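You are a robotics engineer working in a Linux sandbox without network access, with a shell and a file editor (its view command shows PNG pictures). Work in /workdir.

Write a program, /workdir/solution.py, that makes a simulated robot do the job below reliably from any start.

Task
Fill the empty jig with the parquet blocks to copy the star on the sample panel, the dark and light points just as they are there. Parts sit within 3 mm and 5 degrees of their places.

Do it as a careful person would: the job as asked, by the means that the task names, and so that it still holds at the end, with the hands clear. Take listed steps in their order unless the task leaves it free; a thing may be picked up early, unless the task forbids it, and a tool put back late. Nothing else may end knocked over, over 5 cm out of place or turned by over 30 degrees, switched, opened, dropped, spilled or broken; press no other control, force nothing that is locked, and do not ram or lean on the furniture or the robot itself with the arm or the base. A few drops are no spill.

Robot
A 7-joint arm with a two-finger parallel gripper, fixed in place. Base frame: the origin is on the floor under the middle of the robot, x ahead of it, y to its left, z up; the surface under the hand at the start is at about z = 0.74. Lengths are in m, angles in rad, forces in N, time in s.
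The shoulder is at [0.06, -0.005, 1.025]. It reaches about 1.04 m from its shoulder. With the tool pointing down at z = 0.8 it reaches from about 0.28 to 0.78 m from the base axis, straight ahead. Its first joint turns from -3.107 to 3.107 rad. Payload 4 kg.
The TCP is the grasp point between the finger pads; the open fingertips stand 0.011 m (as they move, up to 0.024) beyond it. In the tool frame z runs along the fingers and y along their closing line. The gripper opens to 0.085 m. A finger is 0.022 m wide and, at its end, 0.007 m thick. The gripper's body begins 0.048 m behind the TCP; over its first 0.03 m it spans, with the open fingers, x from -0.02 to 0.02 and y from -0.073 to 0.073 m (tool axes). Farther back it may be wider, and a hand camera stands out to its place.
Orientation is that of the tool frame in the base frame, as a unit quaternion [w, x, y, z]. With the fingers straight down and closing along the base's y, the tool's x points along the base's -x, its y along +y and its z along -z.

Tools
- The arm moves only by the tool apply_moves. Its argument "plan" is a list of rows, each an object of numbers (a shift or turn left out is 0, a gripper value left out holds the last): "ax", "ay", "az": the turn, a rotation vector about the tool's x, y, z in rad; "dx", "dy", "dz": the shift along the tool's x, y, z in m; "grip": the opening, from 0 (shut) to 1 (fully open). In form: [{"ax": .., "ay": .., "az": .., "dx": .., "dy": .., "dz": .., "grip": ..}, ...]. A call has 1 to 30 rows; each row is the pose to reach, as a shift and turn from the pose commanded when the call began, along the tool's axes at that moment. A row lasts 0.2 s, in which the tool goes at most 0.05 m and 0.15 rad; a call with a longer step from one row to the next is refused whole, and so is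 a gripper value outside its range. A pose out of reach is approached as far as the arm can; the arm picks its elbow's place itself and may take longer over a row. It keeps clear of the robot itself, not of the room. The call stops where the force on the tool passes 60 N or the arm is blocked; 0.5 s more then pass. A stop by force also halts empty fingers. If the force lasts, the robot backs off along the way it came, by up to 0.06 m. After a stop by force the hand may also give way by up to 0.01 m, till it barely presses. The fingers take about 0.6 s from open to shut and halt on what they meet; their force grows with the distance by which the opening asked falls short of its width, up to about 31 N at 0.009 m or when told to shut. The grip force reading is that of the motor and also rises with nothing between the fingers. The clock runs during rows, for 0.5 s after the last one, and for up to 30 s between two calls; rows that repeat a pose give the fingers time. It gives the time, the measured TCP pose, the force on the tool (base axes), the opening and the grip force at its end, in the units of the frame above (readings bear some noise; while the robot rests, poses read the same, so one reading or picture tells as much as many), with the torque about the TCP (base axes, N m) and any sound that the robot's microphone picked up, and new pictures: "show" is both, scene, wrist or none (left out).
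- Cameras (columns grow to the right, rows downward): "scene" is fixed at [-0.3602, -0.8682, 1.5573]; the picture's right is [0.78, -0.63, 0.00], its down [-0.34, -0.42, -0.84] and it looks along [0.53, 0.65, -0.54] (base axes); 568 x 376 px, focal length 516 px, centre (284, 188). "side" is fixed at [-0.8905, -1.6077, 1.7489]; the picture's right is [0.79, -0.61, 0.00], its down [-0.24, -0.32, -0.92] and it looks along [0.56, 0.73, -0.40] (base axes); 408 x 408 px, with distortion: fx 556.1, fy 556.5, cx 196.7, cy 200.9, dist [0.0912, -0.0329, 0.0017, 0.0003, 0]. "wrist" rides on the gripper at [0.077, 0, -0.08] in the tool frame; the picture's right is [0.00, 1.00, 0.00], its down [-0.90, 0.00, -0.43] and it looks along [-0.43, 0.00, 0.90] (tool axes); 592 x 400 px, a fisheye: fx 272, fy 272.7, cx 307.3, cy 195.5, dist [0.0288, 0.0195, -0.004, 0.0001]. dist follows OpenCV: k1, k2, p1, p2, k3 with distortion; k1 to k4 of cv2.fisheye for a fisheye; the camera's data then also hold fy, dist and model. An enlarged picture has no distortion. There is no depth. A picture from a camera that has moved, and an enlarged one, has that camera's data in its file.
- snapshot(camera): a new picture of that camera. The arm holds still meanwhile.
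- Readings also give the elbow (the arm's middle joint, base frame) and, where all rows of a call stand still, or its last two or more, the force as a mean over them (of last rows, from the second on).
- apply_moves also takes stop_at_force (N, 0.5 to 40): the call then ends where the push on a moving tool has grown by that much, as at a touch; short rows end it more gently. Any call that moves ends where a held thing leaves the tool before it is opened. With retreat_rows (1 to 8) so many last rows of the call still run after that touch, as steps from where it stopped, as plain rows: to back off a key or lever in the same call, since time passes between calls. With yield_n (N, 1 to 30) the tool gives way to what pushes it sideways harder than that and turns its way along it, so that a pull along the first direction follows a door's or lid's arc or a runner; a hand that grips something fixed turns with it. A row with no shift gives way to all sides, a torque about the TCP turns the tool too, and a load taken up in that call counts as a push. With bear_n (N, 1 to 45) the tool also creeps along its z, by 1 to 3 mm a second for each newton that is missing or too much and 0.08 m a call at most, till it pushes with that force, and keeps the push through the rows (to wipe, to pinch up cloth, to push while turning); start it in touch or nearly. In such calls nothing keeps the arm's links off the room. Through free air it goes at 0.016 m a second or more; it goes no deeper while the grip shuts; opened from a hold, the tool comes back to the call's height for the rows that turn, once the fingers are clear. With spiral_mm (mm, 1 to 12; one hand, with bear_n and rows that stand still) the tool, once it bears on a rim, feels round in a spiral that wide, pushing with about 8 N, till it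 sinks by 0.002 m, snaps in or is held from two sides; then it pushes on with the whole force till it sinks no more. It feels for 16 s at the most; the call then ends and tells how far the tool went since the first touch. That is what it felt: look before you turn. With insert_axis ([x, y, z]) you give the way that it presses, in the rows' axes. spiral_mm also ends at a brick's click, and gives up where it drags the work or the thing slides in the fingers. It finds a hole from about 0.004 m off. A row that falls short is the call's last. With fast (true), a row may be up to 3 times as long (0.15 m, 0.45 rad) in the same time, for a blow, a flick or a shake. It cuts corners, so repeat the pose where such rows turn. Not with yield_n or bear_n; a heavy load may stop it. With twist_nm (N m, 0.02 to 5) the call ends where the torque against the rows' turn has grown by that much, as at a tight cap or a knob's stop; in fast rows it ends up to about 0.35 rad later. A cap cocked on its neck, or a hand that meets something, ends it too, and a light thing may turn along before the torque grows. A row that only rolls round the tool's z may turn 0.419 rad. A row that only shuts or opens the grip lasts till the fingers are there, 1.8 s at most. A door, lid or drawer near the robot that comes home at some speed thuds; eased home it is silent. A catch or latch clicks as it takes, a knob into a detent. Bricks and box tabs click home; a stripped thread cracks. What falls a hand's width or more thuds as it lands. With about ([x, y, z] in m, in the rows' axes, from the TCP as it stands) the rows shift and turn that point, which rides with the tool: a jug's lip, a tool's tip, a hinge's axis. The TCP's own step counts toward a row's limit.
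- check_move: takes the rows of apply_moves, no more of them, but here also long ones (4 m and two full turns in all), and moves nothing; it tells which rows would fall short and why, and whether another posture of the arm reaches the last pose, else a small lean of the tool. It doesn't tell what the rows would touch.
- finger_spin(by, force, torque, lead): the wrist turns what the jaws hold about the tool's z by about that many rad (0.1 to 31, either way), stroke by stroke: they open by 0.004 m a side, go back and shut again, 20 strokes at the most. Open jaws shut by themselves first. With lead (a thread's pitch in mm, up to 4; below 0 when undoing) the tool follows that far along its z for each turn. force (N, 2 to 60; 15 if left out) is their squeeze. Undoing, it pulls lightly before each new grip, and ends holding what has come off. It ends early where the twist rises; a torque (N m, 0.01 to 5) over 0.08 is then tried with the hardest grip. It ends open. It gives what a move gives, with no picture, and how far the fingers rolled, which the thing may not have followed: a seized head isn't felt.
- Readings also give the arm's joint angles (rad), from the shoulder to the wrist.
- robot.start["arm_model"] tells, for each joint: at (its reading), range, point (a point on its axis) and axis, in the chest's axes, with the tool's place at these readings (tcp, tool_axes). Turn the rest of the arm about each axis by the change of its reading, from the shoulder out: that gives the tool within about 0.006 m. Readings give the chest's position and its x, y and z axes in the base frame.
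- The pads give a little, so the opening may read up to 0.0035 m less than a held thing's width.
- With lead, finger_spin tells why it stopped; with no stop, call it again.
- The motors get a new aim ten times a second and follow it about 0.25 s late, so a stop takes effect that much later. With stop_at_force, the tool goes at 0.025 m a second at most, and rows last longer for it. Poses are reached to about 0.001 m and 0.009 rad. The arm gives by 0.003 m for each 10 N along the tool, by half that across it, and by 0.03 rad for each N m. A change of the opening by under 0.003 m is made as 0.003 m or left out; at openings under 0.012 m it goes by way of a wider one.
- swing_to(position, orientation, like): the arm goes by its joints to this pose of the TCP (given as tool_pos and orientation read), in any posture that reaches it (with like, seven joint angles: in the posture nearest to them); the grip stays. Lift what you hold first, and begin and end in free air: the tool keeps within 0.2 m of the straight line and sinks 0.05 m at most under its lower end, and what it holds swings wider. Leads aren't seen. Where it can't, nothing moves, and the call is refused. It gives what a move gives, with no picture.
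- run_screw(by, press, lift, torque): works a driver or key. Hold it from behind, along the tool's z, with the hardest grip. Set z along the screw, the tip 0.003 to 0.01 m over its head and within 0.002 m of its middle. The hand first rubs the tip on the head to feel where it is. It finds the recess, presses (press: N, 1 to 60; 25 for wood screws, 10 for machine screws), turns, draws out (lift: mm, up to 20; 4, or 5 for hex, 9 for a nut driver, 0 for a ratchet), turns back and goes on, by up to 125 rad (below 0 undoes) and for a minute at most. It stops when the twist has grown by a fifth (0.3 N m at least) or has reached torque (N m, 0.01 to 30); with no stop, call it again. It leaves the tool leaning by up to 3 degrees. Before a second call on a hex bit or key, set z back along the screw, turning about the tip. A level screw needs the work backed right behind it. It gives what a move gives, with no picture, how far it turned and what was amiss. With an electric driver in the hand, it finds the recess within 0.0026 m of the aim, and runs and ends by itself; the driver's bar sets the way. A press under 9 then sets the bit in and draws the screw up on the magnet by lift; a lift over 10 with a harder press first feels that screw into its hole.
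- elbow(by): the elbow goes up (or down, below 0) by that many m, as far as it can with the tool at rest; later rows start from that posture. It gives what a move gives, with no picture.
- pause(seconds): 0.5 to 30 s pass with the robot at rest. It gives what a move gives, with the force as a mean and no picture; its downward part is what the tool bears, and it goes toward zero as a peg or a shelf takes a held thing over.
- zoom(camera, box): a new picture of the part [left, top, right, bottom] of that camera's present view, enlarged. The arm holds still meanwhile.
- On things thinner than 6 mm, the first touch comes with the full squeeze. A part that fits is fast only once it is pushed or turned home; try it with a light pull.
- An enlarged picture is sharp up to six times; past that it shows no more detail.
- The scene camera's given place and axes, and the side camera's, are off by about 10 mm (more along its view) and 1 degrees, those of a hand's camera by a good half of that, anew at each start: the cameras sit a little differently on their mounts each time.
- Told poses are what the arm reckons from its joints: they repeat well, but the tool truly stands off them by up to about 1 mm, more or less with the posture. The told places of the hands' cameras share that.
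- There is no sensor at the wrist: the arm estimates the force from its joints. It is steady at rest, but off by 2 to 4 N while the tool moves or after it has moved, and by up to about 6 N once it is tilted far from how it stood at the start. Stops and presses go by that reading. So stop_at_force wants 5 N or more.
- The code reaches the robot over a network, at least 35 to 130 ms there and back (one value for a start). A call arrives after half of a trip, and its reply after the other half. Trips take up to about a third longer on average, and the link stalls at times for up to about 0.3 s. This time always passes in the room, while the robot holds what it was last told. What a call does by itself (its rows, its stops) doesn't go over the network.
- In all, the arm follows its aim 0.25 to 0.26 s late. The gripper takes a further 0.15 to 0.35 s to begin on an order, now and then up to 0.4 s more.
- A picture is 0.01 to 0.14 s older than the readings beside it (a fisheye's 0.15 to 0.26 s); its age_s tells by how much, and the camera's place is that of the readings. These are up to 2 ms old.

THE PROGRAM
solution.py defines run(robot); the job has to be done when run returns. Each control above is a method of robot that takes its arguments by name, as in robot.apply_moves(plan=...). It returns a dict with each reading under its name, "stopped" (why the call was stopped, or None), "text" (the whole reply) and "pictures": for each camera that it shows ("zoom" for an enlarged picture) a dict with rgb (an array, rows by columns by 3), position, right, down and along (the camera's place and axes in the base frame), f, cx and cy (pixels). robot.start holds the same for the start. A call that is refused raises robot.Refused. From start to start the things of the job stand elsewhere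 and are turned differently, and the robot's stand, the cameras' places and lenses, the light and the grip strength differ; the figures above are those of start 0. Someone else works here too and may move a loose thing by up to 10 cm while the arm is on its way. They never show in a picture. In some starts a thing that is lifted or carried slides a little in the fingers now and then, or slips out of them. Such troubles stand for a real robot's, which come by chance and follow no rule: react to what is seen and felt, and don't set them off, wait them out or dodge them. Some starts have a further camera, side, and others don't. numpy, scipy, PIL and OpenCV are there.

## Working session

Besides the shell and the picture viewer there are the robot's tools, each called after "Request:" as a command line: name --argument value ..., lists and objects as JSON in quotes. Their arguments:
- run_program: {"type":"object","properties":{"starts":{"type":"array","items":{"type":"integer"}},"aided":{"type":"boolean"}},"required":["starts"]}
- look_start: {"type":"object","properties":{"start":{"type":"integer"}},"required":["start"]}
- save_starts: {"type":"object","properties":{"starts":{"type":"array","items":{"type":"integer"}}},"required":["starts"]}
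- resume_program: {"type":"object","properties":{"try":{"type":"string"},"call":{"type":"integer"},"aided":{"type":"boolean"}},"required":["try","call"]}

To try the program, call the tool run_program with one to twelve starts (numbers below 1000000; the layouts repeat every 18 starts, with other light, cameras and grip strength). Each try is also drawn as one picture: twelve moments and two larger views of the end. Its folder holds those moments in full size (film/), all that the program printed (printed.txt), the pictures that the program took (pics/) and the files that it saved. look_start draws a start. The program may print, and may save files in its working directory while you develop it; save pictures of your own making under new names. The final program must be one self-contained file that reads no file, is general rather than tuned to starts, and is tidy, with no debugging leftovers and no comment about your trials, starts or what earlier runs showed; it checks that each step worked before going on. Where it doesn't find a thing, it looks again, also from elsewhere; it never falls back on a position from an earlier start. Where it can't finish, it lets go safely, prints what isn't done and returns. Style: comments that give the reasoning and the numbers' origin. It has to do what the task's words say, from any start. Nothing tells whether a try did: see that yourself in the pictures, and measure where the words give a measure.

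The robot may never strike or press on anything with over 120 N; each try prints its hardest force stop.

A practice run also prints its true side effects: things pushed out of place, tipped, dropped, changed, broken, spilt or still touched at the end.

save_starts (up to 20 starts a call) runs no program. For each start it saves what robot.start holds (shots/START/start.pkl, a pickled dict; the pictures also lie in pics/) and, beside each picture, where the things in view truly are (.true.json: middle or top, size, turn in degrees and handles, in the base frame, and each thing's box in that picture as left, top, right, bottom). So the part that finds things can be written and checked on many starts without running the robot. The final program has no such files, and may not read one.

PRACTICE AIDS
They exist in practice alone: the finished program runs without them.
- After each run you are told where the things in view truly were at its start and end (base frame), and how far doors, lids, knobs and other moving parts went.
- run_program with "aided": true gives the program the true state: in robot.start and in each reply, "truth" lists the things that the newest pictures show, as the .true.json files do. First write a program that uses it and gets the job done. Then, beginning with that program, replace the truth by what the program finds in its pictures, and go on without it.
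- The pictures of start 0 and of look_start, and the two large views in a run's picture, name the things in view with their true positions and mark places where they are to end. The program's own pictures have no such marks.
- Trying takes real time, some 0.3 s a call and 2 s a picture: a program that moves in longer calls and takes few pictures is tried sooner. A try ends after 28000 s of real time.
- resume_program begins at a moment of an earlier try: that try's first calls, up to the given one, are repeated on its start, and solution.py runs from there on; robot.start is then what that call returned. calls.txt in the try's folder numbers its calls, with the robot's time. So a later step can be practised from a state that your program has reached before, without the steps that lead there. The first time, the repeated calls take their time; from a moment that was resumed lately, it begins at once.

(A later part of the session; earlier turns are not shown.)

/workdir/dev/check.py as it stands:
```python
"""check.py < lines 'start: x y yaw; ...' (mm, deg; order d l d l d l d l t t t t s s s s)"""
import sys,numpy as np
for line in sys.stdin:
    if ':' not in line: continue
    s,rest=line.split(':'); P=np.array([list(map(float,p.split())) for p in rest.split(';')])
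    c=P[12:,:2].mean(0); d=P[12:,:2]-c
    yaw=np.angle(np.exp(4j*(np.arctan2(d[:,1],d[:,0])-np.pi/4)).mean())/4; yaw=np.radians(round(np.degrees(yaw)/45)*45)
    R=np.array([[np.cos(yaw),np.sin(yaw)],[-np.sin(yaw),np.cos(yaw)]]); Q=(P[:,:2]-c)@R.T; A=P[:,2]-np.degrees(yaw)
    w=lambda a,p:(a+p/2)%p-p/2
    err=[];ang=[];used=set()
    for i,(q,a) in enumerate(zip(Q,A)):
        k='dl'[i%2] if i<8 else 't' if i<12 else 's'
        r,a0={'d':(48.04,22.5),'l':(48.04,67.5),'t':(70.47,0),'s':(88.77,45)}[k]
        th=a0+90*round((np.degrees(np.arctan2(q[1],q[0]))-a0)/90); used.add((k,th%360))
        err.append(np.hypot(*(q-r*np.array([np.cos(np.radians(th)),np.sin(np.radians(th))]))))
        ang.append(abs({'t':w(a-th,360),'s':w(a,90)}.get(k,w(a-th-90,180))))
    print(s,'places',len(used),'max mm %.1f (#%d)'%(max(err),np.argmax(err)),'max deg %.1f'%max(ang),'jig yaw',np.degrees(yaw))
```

View /tmp/v2.png

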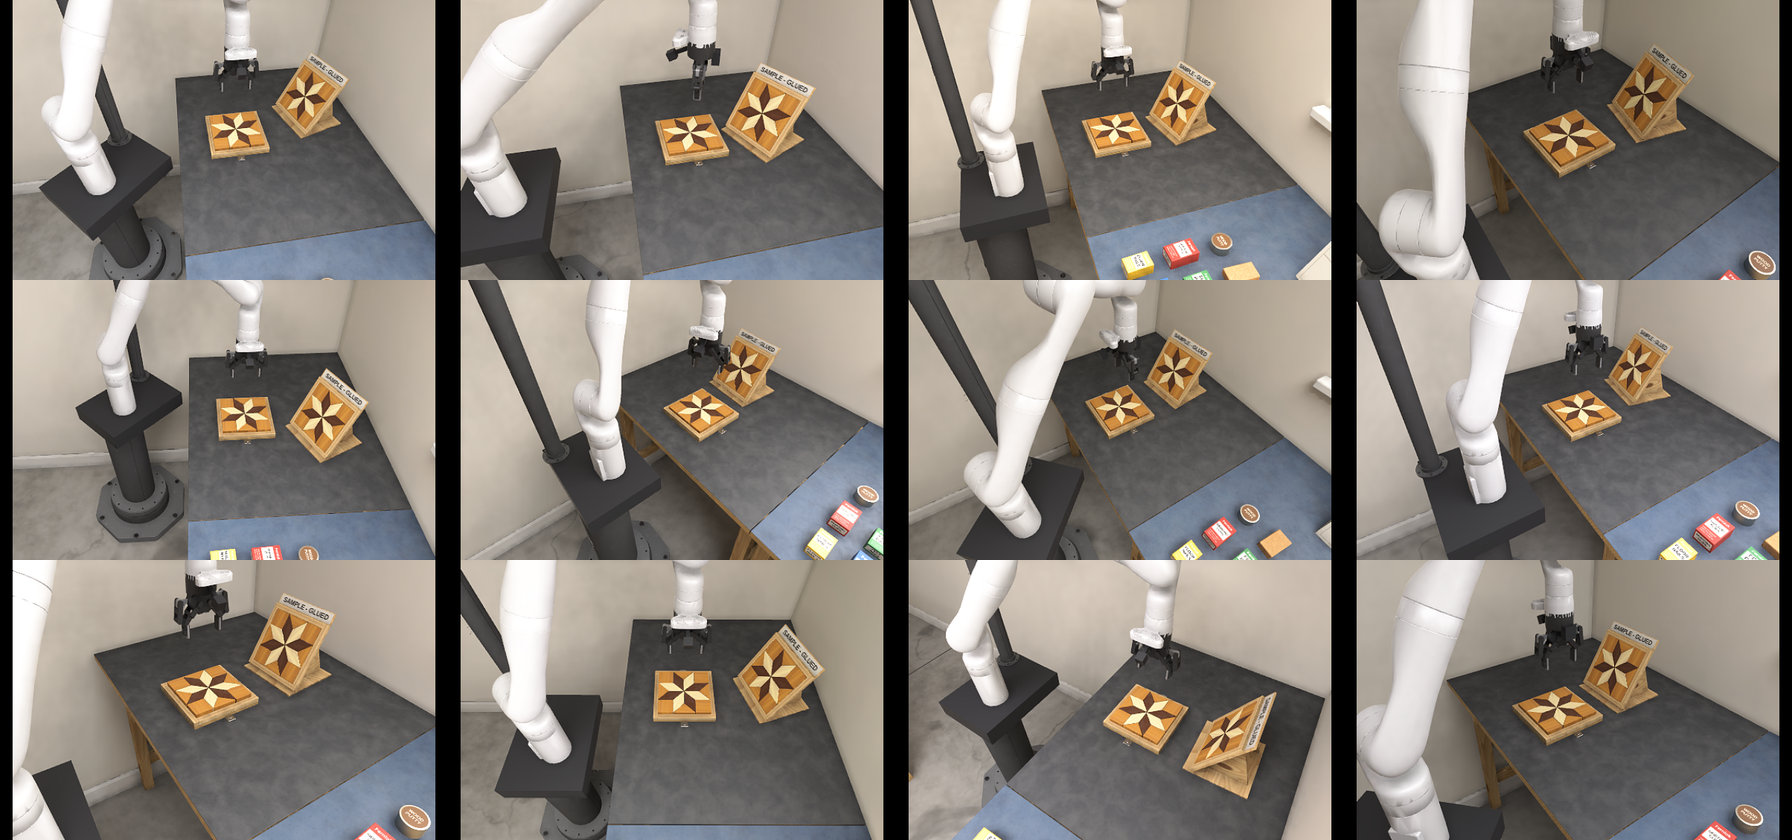

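Request:
run_program --starts '[61,62,63,64,65,66]'

```text
start 61: the program ran to its end; ended at 612 s after 524 calls; force stops 0; side effects: none; picture: runs/025_start61/film.png
truly, at the start (base frame, m): walnut diamond middle [0.123, 0.549, 0.751], turned -8.0 degrees; maple diamond middle [0.479, 0.32, 0.751], turned 148.0 degrees; walnut diamond middle [0.393, 0.198, 0.751], turned -24.0 degrees; maple diamond middle [0.153, 0.714, 0.751], turned -59.0 degrees; walnut diamond middle [0.153, 0.832, 0.751], turned 121.0 degrees; maple diamond middle [0.535, 0.217, 0.751], turned -41.0 degrees; walnut diamond middle [0.467, 0.13, 0.751], turned -127.0 degrees; maple diamond middle [0.035, 0.663, 0.751], turned 90.0 degrees; oak triangle middle [-0.05, 0.583, 0.751], turned 11.0 degrees; oak triangle middle [0.272, 0.305, 0.751], turned -107.0 degrees; oak triangle middle [0.189, 0.391, 0.751], turned 159.0 degrees; oak triangle middle [0.6, 0.479, 0.751], turned 128.0 degrees; oak square middle [0.282, 0.657, 0.751], turned -147.0 degrees; oak square middle [0.543, 0.388, 0.751], turned 57.0 degrees; oak square middle [0.245, 0.805, 0.751], turned 98.0 degrees; oak square middle [0.629, 0.344, 0.751], turned -35.0 degrees
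truly, at the end (base frame, m): walnut diamond middle [0.276, 0.494, 0.763], turned 67.0 degrees; maple diamond middle [0.339, 0.432, 0.763], turned 23.0 degrees; walnut diamond middle [0.302, 0.431, 0.763], turned -23.0 degrees; maple diamond middle [0.275, 0.458, 0.763], turned 112.0 degrees; walnut diamond middle [0.339, 0.52, 0.763], turned -22.0 degrees; maple diamond middle [0.366, 0.495, 0.763], turned -67.0 degrees; walnut diamond middle [0.365, 0.458, 0.763], turned -113.0 degrees; maple diamond middle [0.302, 0.52, 0.763], turned -157.0 degrees; oak triangle middle [0.37, 0.425, 0.763], turned -45.0 degrees; oak triangle middle [0.271, 0.425, 0.763], turned -135.0 degrees; oak triangle middle [0.27, 0.527, 0.763], turned 135.0 degrees; oak triangle middle [0.37, 0.527, 0.763], turned 45.0 degrees; oak square middle [0.32, 0.565, 0.763], turned -45.0 degrees; oak square middle [0.41, 0.476, 0.763], turned -45.0 degrees; oak square middle [0.231, 0.476, 0.763], turned -45.0 degrees; oak square middle [0.32, 0.386, 0.763], turned -135.0 degrees
Done: all sixteen blocks lie in their places.

start 62: the program ran to its end; ended at 767 s after 639 calls; force stops 0; side effects: none; picture: runs/025_start62/film.png
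truly, at the start (base frame, m): walnut diamond middle [0.248, 0.623, 0.751], turned -177.0 degrees; maple diamond middle [0.237, 0.076, 0.751], turned -13.0 degrees; walnut diamond middle [0.538, -0.088, 0.751], turned -8.0 degrees; maple diamond middle [0.251, 0.37, 0.751], turned -178.0 degrees; walnut diamond middle [0.278, 0.51, 0.751], turned 148.0 degrees; maple diamond middle [0.251, -0.085, 0.751], turned 150.0 degrees; walnut diamond middle [0.453, -0.097, 0.751], turned -10.0 degrees; maple diamond middle [0.542, 0.456, 0.751], turned 29.0 degrees; oak triangle middle [0.364, 0.44, 0.751], turned -171.0 degrees; oak triangle middle [0.446, 0.009, 0.751], turned -61.0 degrees; oak triangle middle [0.447, 0.496, 0.751], turned 8.0 degrees; oak triangle middle [0.334, 0.057, 0.751], turned 103.0 degrees; oak square middle [0.626, 0.454, 0.751], turned 7.0 degrees; oak square middle [0.522, 0.102, 0.751], turned 104.0 degrees; oak square middle [0.674, 0.554, 0.751], turned -179.0 degrees; oak square middle [0.645, 0.018, 0.751], turned -180.0 degrees
truly, at the end (base frame, m): walnut diamond middle [0.458, 0.279, 0.763], turned -68.0 degrees; maple diamond middle [0.395, 0.214, 0.763], turned -23.0 degrees; walnut diamond middle [0.368, 0.242, 0.763], turned 112.0 degrees; maple diamond middle [0.369, 0.279, 0.763], turned 67.0 degrees; walnut diamond middle [0.395, 0.305, 0.763], turned -157.0 degrees; maple diamond middle [0.457, 0.241, 0.763], turned 67.0 degrees; walnut diamond middle [0.432, 0.215, 0.763], turned -158.0 degrees; maple diamond middle [0.431, 0.304, 0.763], turned -23.0 degrees; oak triangle middle [0.414, 0.331, 0.763], turned 90.0 degrees; oak triangle middle [0.342, 0.261, 0.763], turned 180.0 degrees; oak triangle middle [0.484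, 0.259, 0.763], turned 0.0 degrees; oak triangle middle [0.414, 0.189, 0.763], turned -90.0 degrees; oak square middle [0.35, 0.323, 0.763], turned 90.0 degrees; oak square middle [0.476, 0.323, 0.763], turned 180.0 degrees; oak square middle [0.35, 0.197, 0.763], turned -90.0 degrees; oak square middle [0.476, 0.196, 0.763], turned 180.0 degrees
Setback: a square block is not in its place.
Done: all sixteen blocks lie in their places.

start 63: the program ran to its end; ended at 675 s after 560 calls; force stops 0; side effects: none; picture: runs/025_start63/film.png
truly, at the start (base frame, m): walnut diamond middle [0.42, 0.07, 0.751], turned 137.0 degrees; maple diamond middle [0.585, 0.074, 0.751], turned -1.0 degrees; walnut diamond middle [0.625, -0.051, 0.751], turned 138.0 degrees; maple diamond middle [0.266, 0.351, 0.751], turned -117.0 degrees; walnut diamond middle [0.095, 0.395, 0.751], turned 52.0 degrees; maple diamond middle [0.476, 0.021, 0.751], turned -41.0 degrees; walnut diamond middle [0.627, -0.168, 0.751], turned 41.0 degrees; maple diamond middle [0.186, 0.445, 0.751], turned -49.0 degrees; oak triangle middle [0.456, 0.449, 0.751], turned 56.0 degrees; oak triangle middle [0.684, 0.241, 0.751], turned -132.0 degrees; oak triangle middle [0.336, 0.476, 0.751], turned -159.0 degrees; oak triangle middle [0.767, 0.027, 0.751], turned 113.0 degrees; oak square middle [0.329, 0.64, 0.751], turned -168.0 degrees; oak square middle [0.755, 0.33, 0.751], turned 141.0 degrees; oak square middle [0.22, 0.543, 0.751], turned 130.0 degrees; oak square middle [0.799, 0.202, 0.751], turned -120.0 degrees
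truly, at the end (base frame, m): walnut diamond middle [0.443, 0.22, 0.763], turned -22.0 degrees; maple diamond middle [0.479, 0.22, 0.763], turned -157.0 degrees; walnut diamond middle [0.506, 0.245, 0.763], turned 68.0 degrees; maple diamond middle [0.443, 0.309, 0.763], turned 23.0 degrees; walnut diamond middle [0.481, 0.309, 0.763], turned 158.0 degrees; maple diamond middle [0.416, 0.245, 0.763], turned 114.0 degrees; walnut diamond middle [0.418, 0.282, 0.763], turned -111.0 degrees; maple diamond middle [0.505, 0.281, 0.763], turned -67.0 degrees; oak triangle middle [0.411, 0.314, 0.763], turned 135.0 degrees; oak triangle middle [0.511, 0.213, 0.763], turned -45.0 degrees; oak triangle middle [0.512, 0.315, 0.763], turned 45.0 degrees; oak triangle middle [0.412, 0.213, 0.763], turned -135.0 degrees; oak square middle [0.372, 0.264, 0.763], turned 45.0 degrees; oak square middle [0.551, 0.264, 0.763], turned 45.0 degrees; oak square middle [0.462, 0.353, 0.763], turned -135.0 degrees; oak square middle [0.462, 0.174, 0.763], turned 45.0 degrees
Done: all sixteen blocks lie in their places.

start 64: the program ran to its end; ended at 686 s after 600 calls; force stops 0; side effects: none; picture: runs/025_start64/film.png
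truly, at the start (base frame, m): walnut diamond middle [0.15, 0.527, 0.751], turned 108.0 degrees; maple diamond middle [0.263, 0.214, 0.751], turned 4.0 degrees; walnut diamond middle [0.371, 0.15, 0.751], turned 139.0 degrees; maple diamond middle [0.069, 0.459, 0.751], turned -113.0 degrees; walnut diamond middle [0.157, 0.339, 0.751], turned 60.0 degrees; maple diamond middle [0.501, 0.118, 0.751], turned 100.0 degrees; walnut diamond middle [0.415, 0.045, 0.751], turned 58.0 degrees; maple diamond middle [-0.026, 0.56, 0.751], turned 113.0 degrees; oak triangle middle [0.313, 0.69, 0.751], turned 117.0 degrees; oak triangle middle [0.486, 0.294, 0.751], turned 85.0 degrees; oak triangle middle [0.11, 0.633, 0.751], turned 153.0 degrees; oak triangle middle [0.606, 0.334, 0.751], turned 129.0 degrees; oak square middle [0.172, 0.745, 0.751], turned 76.0 degrees; oak square middle [0.561, 0.42, 0.751], turned -43.0 degrees; oak square middle [0.217, 0.626, 0.751], turned -106.0 degrees; oak square middle [0.726, 0.291, 0.751], turned 93.0 degrees
truly, at the end (base frame, m): walnut diamond middle [0.338, 0.45, 0.763], turned 157.0 degrees; maple diamond middle [0.338, 0.361, 0.763], turned -158.0 degrees; walnut diamond middle [0.302, 0.361, 0.763], turned 157.0 degrees; maple diamond middle [0.275, 0.386, 0.763], turned -68.0 degrees; walnut diamond middle [0.276, 0.423, 0.763], turned -113.0 degrees; maple diamond middle [0.363, 0.423, 0.763], turned 114.0 degrees; walnut diamond middle [0.366, 0.387, 0.763], turned 68.0 degrees; maple diamond middle [0.301, 0.45, 0.763], turned -158.0 degrees; oak triangle middle [0.27, 0.355, 0.763], turned -135.0 degrees; oak triangle middle [0.37, 0.354, 0.763], turned -45.0 degrees; oak triangle middle [0.269, 0.455,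 0.763], turned 135.0 degrees; oak triangle middle [0.37, 0.456, 0.763], turned 45.0 degrees; oak square middle [0.231, 0.405, 0.763], turned -135.0 degrees; oak square middle [0.41, 0.405, 0.763], turned -45.0 degrees; oak square middle [0.32, 0.495, 0.763], turned -45.0 degrees; oak square middle [0.32, 0.316, 0.763], turned -135.0 degrees
Setback: the fingers did not get hold of the triangle block.
Done: all sixteen blocks lie in their places.

start 65: the program ran to its end; ended at 745 s after 659 calls; force stops 0; side effects: none; picture: runs/025_start65/film.png
truly, at the start (base frame, m): walnut diamond middle [0.245, 0.542, 0.751], turned -47.0 degrees; maple diamond middle [0.336, 0.183, 0.751], turned 112.0 degrees; walnut diamond middle [0.586, 0.105, 0.751], turned 145.0 degrees; maple diamond middle [0.43, 0.087, 0.751], turned -111.0 degrees; walnut diamond middle [0.296, 0.429, 0.751], turned 123.0 degrees; maple diamond middle [0.644, 0.202, 0.751], turned 71.0 degrees; walnut diamond middle [0.757, 0.175, 0.751], turned 131.0 degrees; maple diamond middle [0.152, 0.319, 0.751], turned 69.0 degrees; oak triangle middle [0.354, 0.37, 0.751], turned 165.0 degrees; oak triangle middle [0.703, 0.11, 0.751], turned -136.0 degrees; oak triangle middle [0.124, 0.44, 0.751], turned 79.0 degrees; oak triangle middle [0.626, -0.011, 0.751], turned -127.0 degrees; oak square middle [0.399, 0.491, 0.751], turned 0.0 degrees; oak square middle [0.522, 0.016, 0.751], turned -50.0 degrees; oak square middle [0.293, 0.281, 0.751], turned 77.0 degrees; oak square middle [0.724, 0.268, 0.751], turned -123.0 degrees
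truly, at the end (base frame, m): walnut diamond middle [0.48, 0.309, 0.763], turned -23.0 degrees; maple diamond middle [0.417, 0.246, 0.763], turned 113.0 degrees; walnut diamond middle [0.507, 0.246, 0.763], turned 67.0 degrees; maple diamond middle [0.48, 0.22, 0.763], turned -158.0 degrees; walnut diamond middle [0.418, 0.283, 0.763], turned -112.0 degrees; maple diamond middle [0.505, 0.282, 0.763], turned -68.0 degrees; walnut diamond middle [0.443, 0.22, 0.763], turned -23.0 degrees; maple diamond middle [0.443, 0.31, 0.763], turned -158.0 degrees; oak triangle middle [0.411, 0.214, 0.763], turned -135.0 degrees; oak triangle middle [0.512, 0.214, 0.763], turned -45.0 degrees; oak triangle middle [0.412, 0.315, 0.763], turned 135.0 degrees; oak triangle middle [0.513, 0.314, 0.763], turned 45.0 degrees; oak square middle [0.462, 0.353, 0.763], turned 135.0 degrees; oak square middle [0.462, 0.174, 0.763], turned 45.0 degrees; oak square middle [0.372, 0.264, 0.763], turned -135.0 degrees; oak square middle [0.551, 0.264, 0.763], turned 135.0 degrees
Setback: a square block slipped out of the fingers.
Setback: a triangle block slipped out of the fingers.
Setback: a square block slipped out of the fingers.
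Done: all sixteen blocks lie in their places.

start 66: the program ran to its end; ended at 757 s after 632 calls; force stops 0; side effects: none; picture: runs/025_start66/film.png
truly, at the start (base frame, m): walnut diamond middle [0.66, 0.539, 0.751], turned -60.0 degrees; maple diamond middle [0.565, 0.017, 0.751], turned 123.0 degrees; walnut diamond middle [0.353, 0.133, 0.751], turned 178.0 degrees; maple diamond middle [0.389, 0.45, 0.751], turned 174.0 degrees; walnut diamond middle [0.387, 0.566, 0.751], turned -178.0 degrees; maple diamond middle [0.475, -0.187, 0.751], turned 76.0 degrees; walnut diamond middle [0.632, -0.149, 0.751], turned -18.0 degrees; maple diamond middle [0.512, 0.602, 0.751], turned -112.0 degrees; oak triangle middle [0.632, 0.319, 0.751], turned 6.0 degrees; oak triangle middle [0.534, -0.08, 0.751], turned 100.0 degrees; oak triangle middle [0.354, 0.248, 0.751], turned -143.0 degrees; oak triangle middle [0.797, 0.077, 0.751], turned -149.0 degrees; oak square middle [0.534, 0.39, 0.751], turned 169.0 degrees; oak square middle [0.68, 0.087, 0.751], turned -73.0 degrees; oak square middle [0.487, 0.496, 0.751], turned 78.0 degrees; oak square middle [0.391, -0.096, 0.751], turned 146.0 degrees
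truly, at the end (base frame, m): walnut diamond middle [0.495, 0.254, 0.763], turned 22.0 degrees; maple diamond middle [0.494, 0.165, 0.763], turned 157.0 degrees; walnut diamond middle [0.469, 0.19, 0.763], turned -68.0 degrees; maple diamond middle [0.468, 0.228, 0.763], turned 67.0 degrees; walnut diamond middle [0.559, 0.229, 0.763], turned -68.0 degrees; maple diamond middle [0.556, 0.192, 0.763], turned 67.0 degrees; walnut diamond middle [0.531, 0.167, 0.763], turned -158.0 degrees; maple diamond middle [0.531, 0.254, 0.763], turned -23.0 degrees; oak triangle middle [0.513, 0.281, 0.763], turned 90.0 degrees; oak triangle middle [0.514, 0.139, 0.763], turned -90.0 degrees; oak triangle middle [0.442, 0.209, 0.763], turned 180.0 degrees; oak triangle middle [0.584, 0.209, 0.763], turned 0.0 degrees; oak square middle [0.576, 0.273, 0.763], turned 0.0 degrees; oak square middle [0.576, 0.147, 0.763], turned 90.0 degrees; oak square middle [0.45, 0.273, 0.763], turned 0.0 degrees; oak square middle [0.45, 0.147, 0.763], turned -90.0 degrees
Done: all sixteen blocks lie in their places.
```

```bash
cd /workdir && python3 dev/check.py <<'E'
61: 276 494 67;339 432 23;302 431 -23;275 458 112;339 520 -22;366 495 -67;365 458 -113;302 520 -157;370 425 -45;271 425 -135;270 527 135;370 527 45;320 565 -45;410 476 -45;231 476 -45;320 386 -135
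62: 458 279 -68;395 214 -23;368 242 112;369 279 67;395 305 -157;457 241 67;432 215 -158;431 304 -23;414 331 90;342 261 180;484 259 0;414 189 -90;350 323 90;476 323 180;350 197 -90;476 196 180
63: 443 220 -22;479 220 -157;506 245 68;443 309 23;481 309 158;416 245 114;418 282 -111;505 281 -67;411 314 135;511 213 -45;512 315 45;412 213 -135;372 264 45;551 264 45;462 353 -135;462 174 45
64: 338 450 157;338 361 -158;302 361 157;275 386 -68;276 423 -113;363 423 114;366 387 68;301 450 -158;270 355 -135;370 354 -45;269 455 135;370 456 45;231 405 -135;410 405 -45;320 495 -45;320 316 -135
65: 480 309 -23;417 246 113;507 246 67;480 220 -158;418 283 -112;505 282 -68;443 220 -23;443 310 -158;411 214 -135;512 214 -45;412 315 135;513 314 45;462 353 135;462 174 45;372 264 -135;551 264 135
66: 495 254 22;494 165 157;469 190 -68;468 228 67;559 229 -68;556 192 67;531 167 -158;531 254 -23;513 281 90;514 139 -90;442 209 180;584 209 0;576 273 0;576 147 90;450 273 0;450 147 -90
E
cat runs/02[45]_*/printed.txt | sed 's/a [a-z]* block/a block/; s/the [a-z]* block/the block/' | sort | uniq -c; grep -l slipped runs/02[45]_*/printed.txt | wc -l; md5sum solution.py; ls runs/025_start62/pics | head -60 | tr '\n' ' '; grep -n "zoom\|snapshot" runs/025_start62/calls.txt | head -50 | cut -c1-60 | tr '\n' ';'
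```

```text
61 places 16 max mm 1.6 (#5) max deg 0.5 jig yaw 45.0
62 places 16 max mm 1.4 (#1) max deg 0.5 jig yaw 0.0
63 places 16 max mm 1.6 (#7) max deg 1.5 jig yaw 45.0
64 places 16 max mm 1.8 (#5) max deg 1.5 jig yaw 45.0
65 places 16 max mm 1.9 (#7) max deg 0.5 jig yaw 45.0
66 places 16 max mm 1.7 (#4) max deg 0.5 jig yaw 0.0
     18 Done: all sixteen blocks lie in their places.
      1 Setback: a block is not in its place.
     22 Setback: a block slipped out of the fingers.
      5 Setback: the fingers did not get hold of the block.
7
59d4b7c5a5c101121816f6f0bb2daef7  solution.py
000_scene.json 000_scene.png 000_side.json 000_side.png 000_wrist.json 000_wrist.png 001_wrist.json 001_wrist.png 003_wrist.json 003_wrist.png 006_wrist.json 006_wrist.png 008_wrist.json 008_wrist.png 011_wrist.json 011_wrist.png 014_wrist.json 014_wrist.png 018_wrist.json 018_wrist.png 022_wrist.json 022_wrist.png 025_wrist.json 025_wrist.png 029_wrist.json 029_wrist.png 031_wrist.json 031_wrist.png 035_wrist.json 035_wrist.png 039_wrist.json 039_wrist.png 049_zoom.json 049_zoom.png 051_wrist.json 051_wrist.png 072_zoom.json 072_zoom.png 073_zoom.json 073_zoom.png 075_wrist.json 075_wrist.png 084_zoom.json 084_zoom.png 086_wrist.json 086_wrist.png 099_zoom.json 099_zoom.png 100_zoom.json 100_zoom.png 102_wrist.json 102_wrist.png 111_zoom.json 111_zoom.png 113_wrist.json 113_wrist.png 125_zoom.json 125_zoom.png 126_zoom.json 126_zoom.png 1:1 0.1 s snapshot;3:3 4.6 s snapshot;5:5 8.1 s snapshot;7:7 11.6 s snapshot;9:9 15.1 s snapshot;11:11 22.1 s snapshot;14:14 29.3 s snapshot;17:17 35.5 s snapshot;19:19 39.4 s snapshot;22:22 45.8 s snapshot;24:24 48.7 s snapshot;27:27 55.0 s snapshot;30:30 69.5 s snapshot;38:38 84.3 s zoom;40:40 85.8 s snapshot;57:57 105.4 s zoom;58:58 105.7 s zoom;60:60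 108.9 s snapshot;67:67 119.0 s zoom;69:69 120.5 s snapshot;80:80 134.0 s zoom;81:81 134.2 s zoom;83:83 136.7 s snapshot;90:90 148.4 s zoom;92:92 149.9 s snapshot;103:103 163.0 s zoom;104:104 163.3 s zoom;106:106 166.6 s snapshot;113:113 176.3 s zoom;115:115 177.8 s snapshot;120:120 183.7 s zoom;122:122 185.3 s snapshot;128:128 192.0 s zoom;130:130 193.5 s snapshot;142:142 209.2 s zoom;143:143 209.4 s zoom;145:145 211.1 s snapshot;147:147 214.6 s snapshot;149:149 217.9 s snapshot;152:152 225.5 s zoom;154:154 227.1 s zoom;162:162 240.3 s zoom;164:164 241.8 s snapshot;175:175 254.9 s zoom;176:176 255.2 s zoom;177:177 255.3 s zoom;178:178 255.4 s zoom;180:180 257.7 s snapshot;187:187 267.0 s zoom;189:189 268.5 s snapshot;
```

View /workdir/runs/025_start62/film.png

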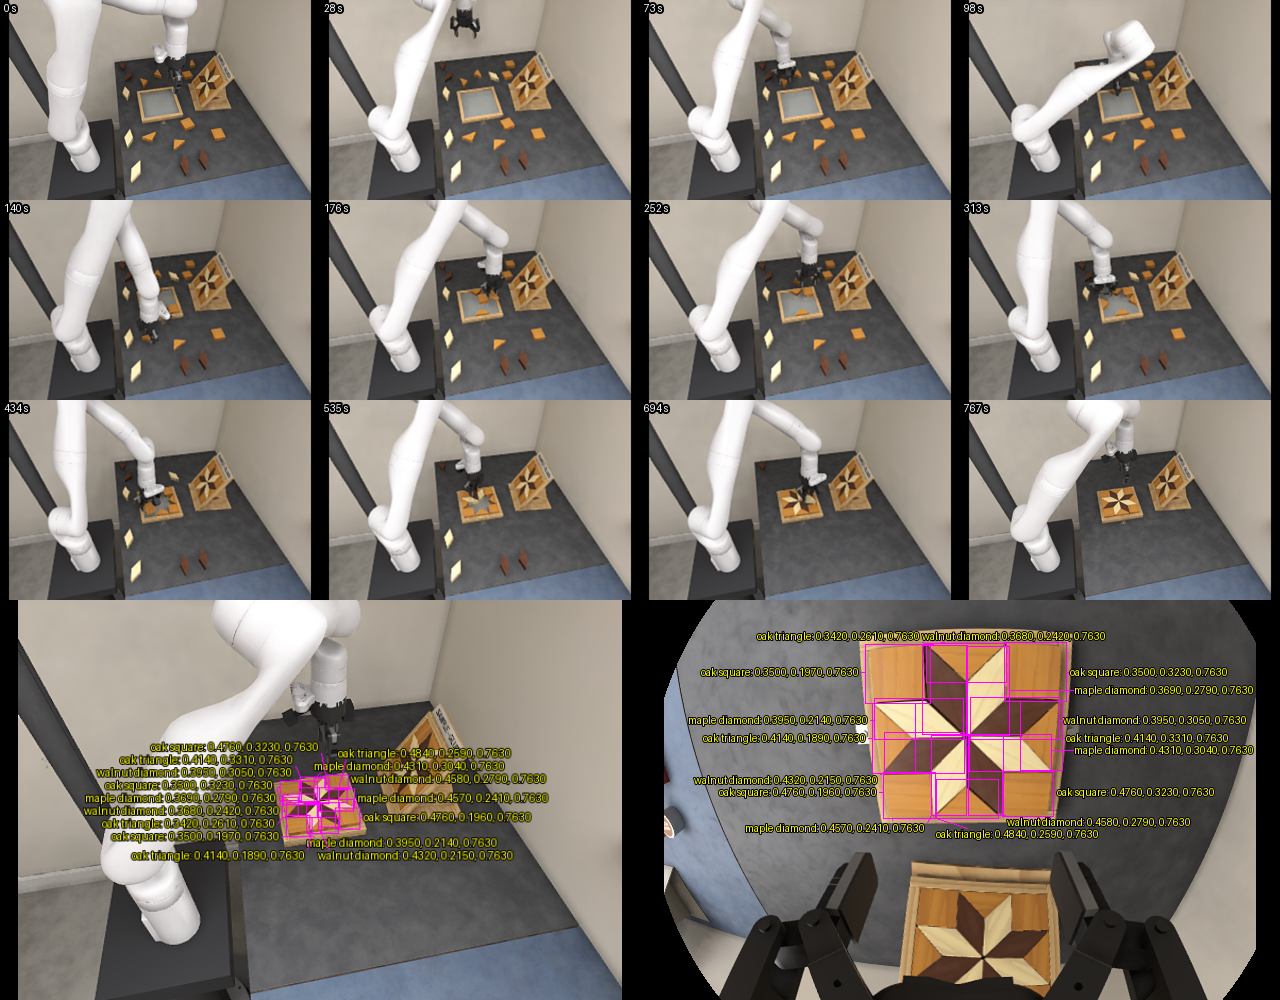

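```bash
cd /workdir && md5sum solution.py dev/solution_clean1.txt && wc -l solution.py && python3 -m py_compile solution.py && echo compiled && grep -nE "open\(|np\.load|pickle|imread|imwrite|truth|\.save\(" solution.py; grep -nE "^(import|from) " solution.py; ls -d */ | head -50
```

```text
59d4b7c5a5c101121816f6f0bb2daef7  solution.py
59d4b7c5a5c101121816f6f0bb2daef7  dev/solution_clean1.txt
2016 solution.py
compiled
13:import contextlib
14:import itertools
15:from collections import Counter, namedtuple
17:import cv2
18:import numpy as np
19:from scipy.ndimage import gaussian_filter1d, median_filter
20:from scipy.optimize import least_squares
21:from scipy.sparse.csgraph import dijkstra
22:from scipy.spatial.transform import Rotation
__pycache__/
dev/
pics/
runs/
shots/
src/
src_v1/
src_v2/
src_v3/
src_v4/
src_v5/
start0/
view/
```

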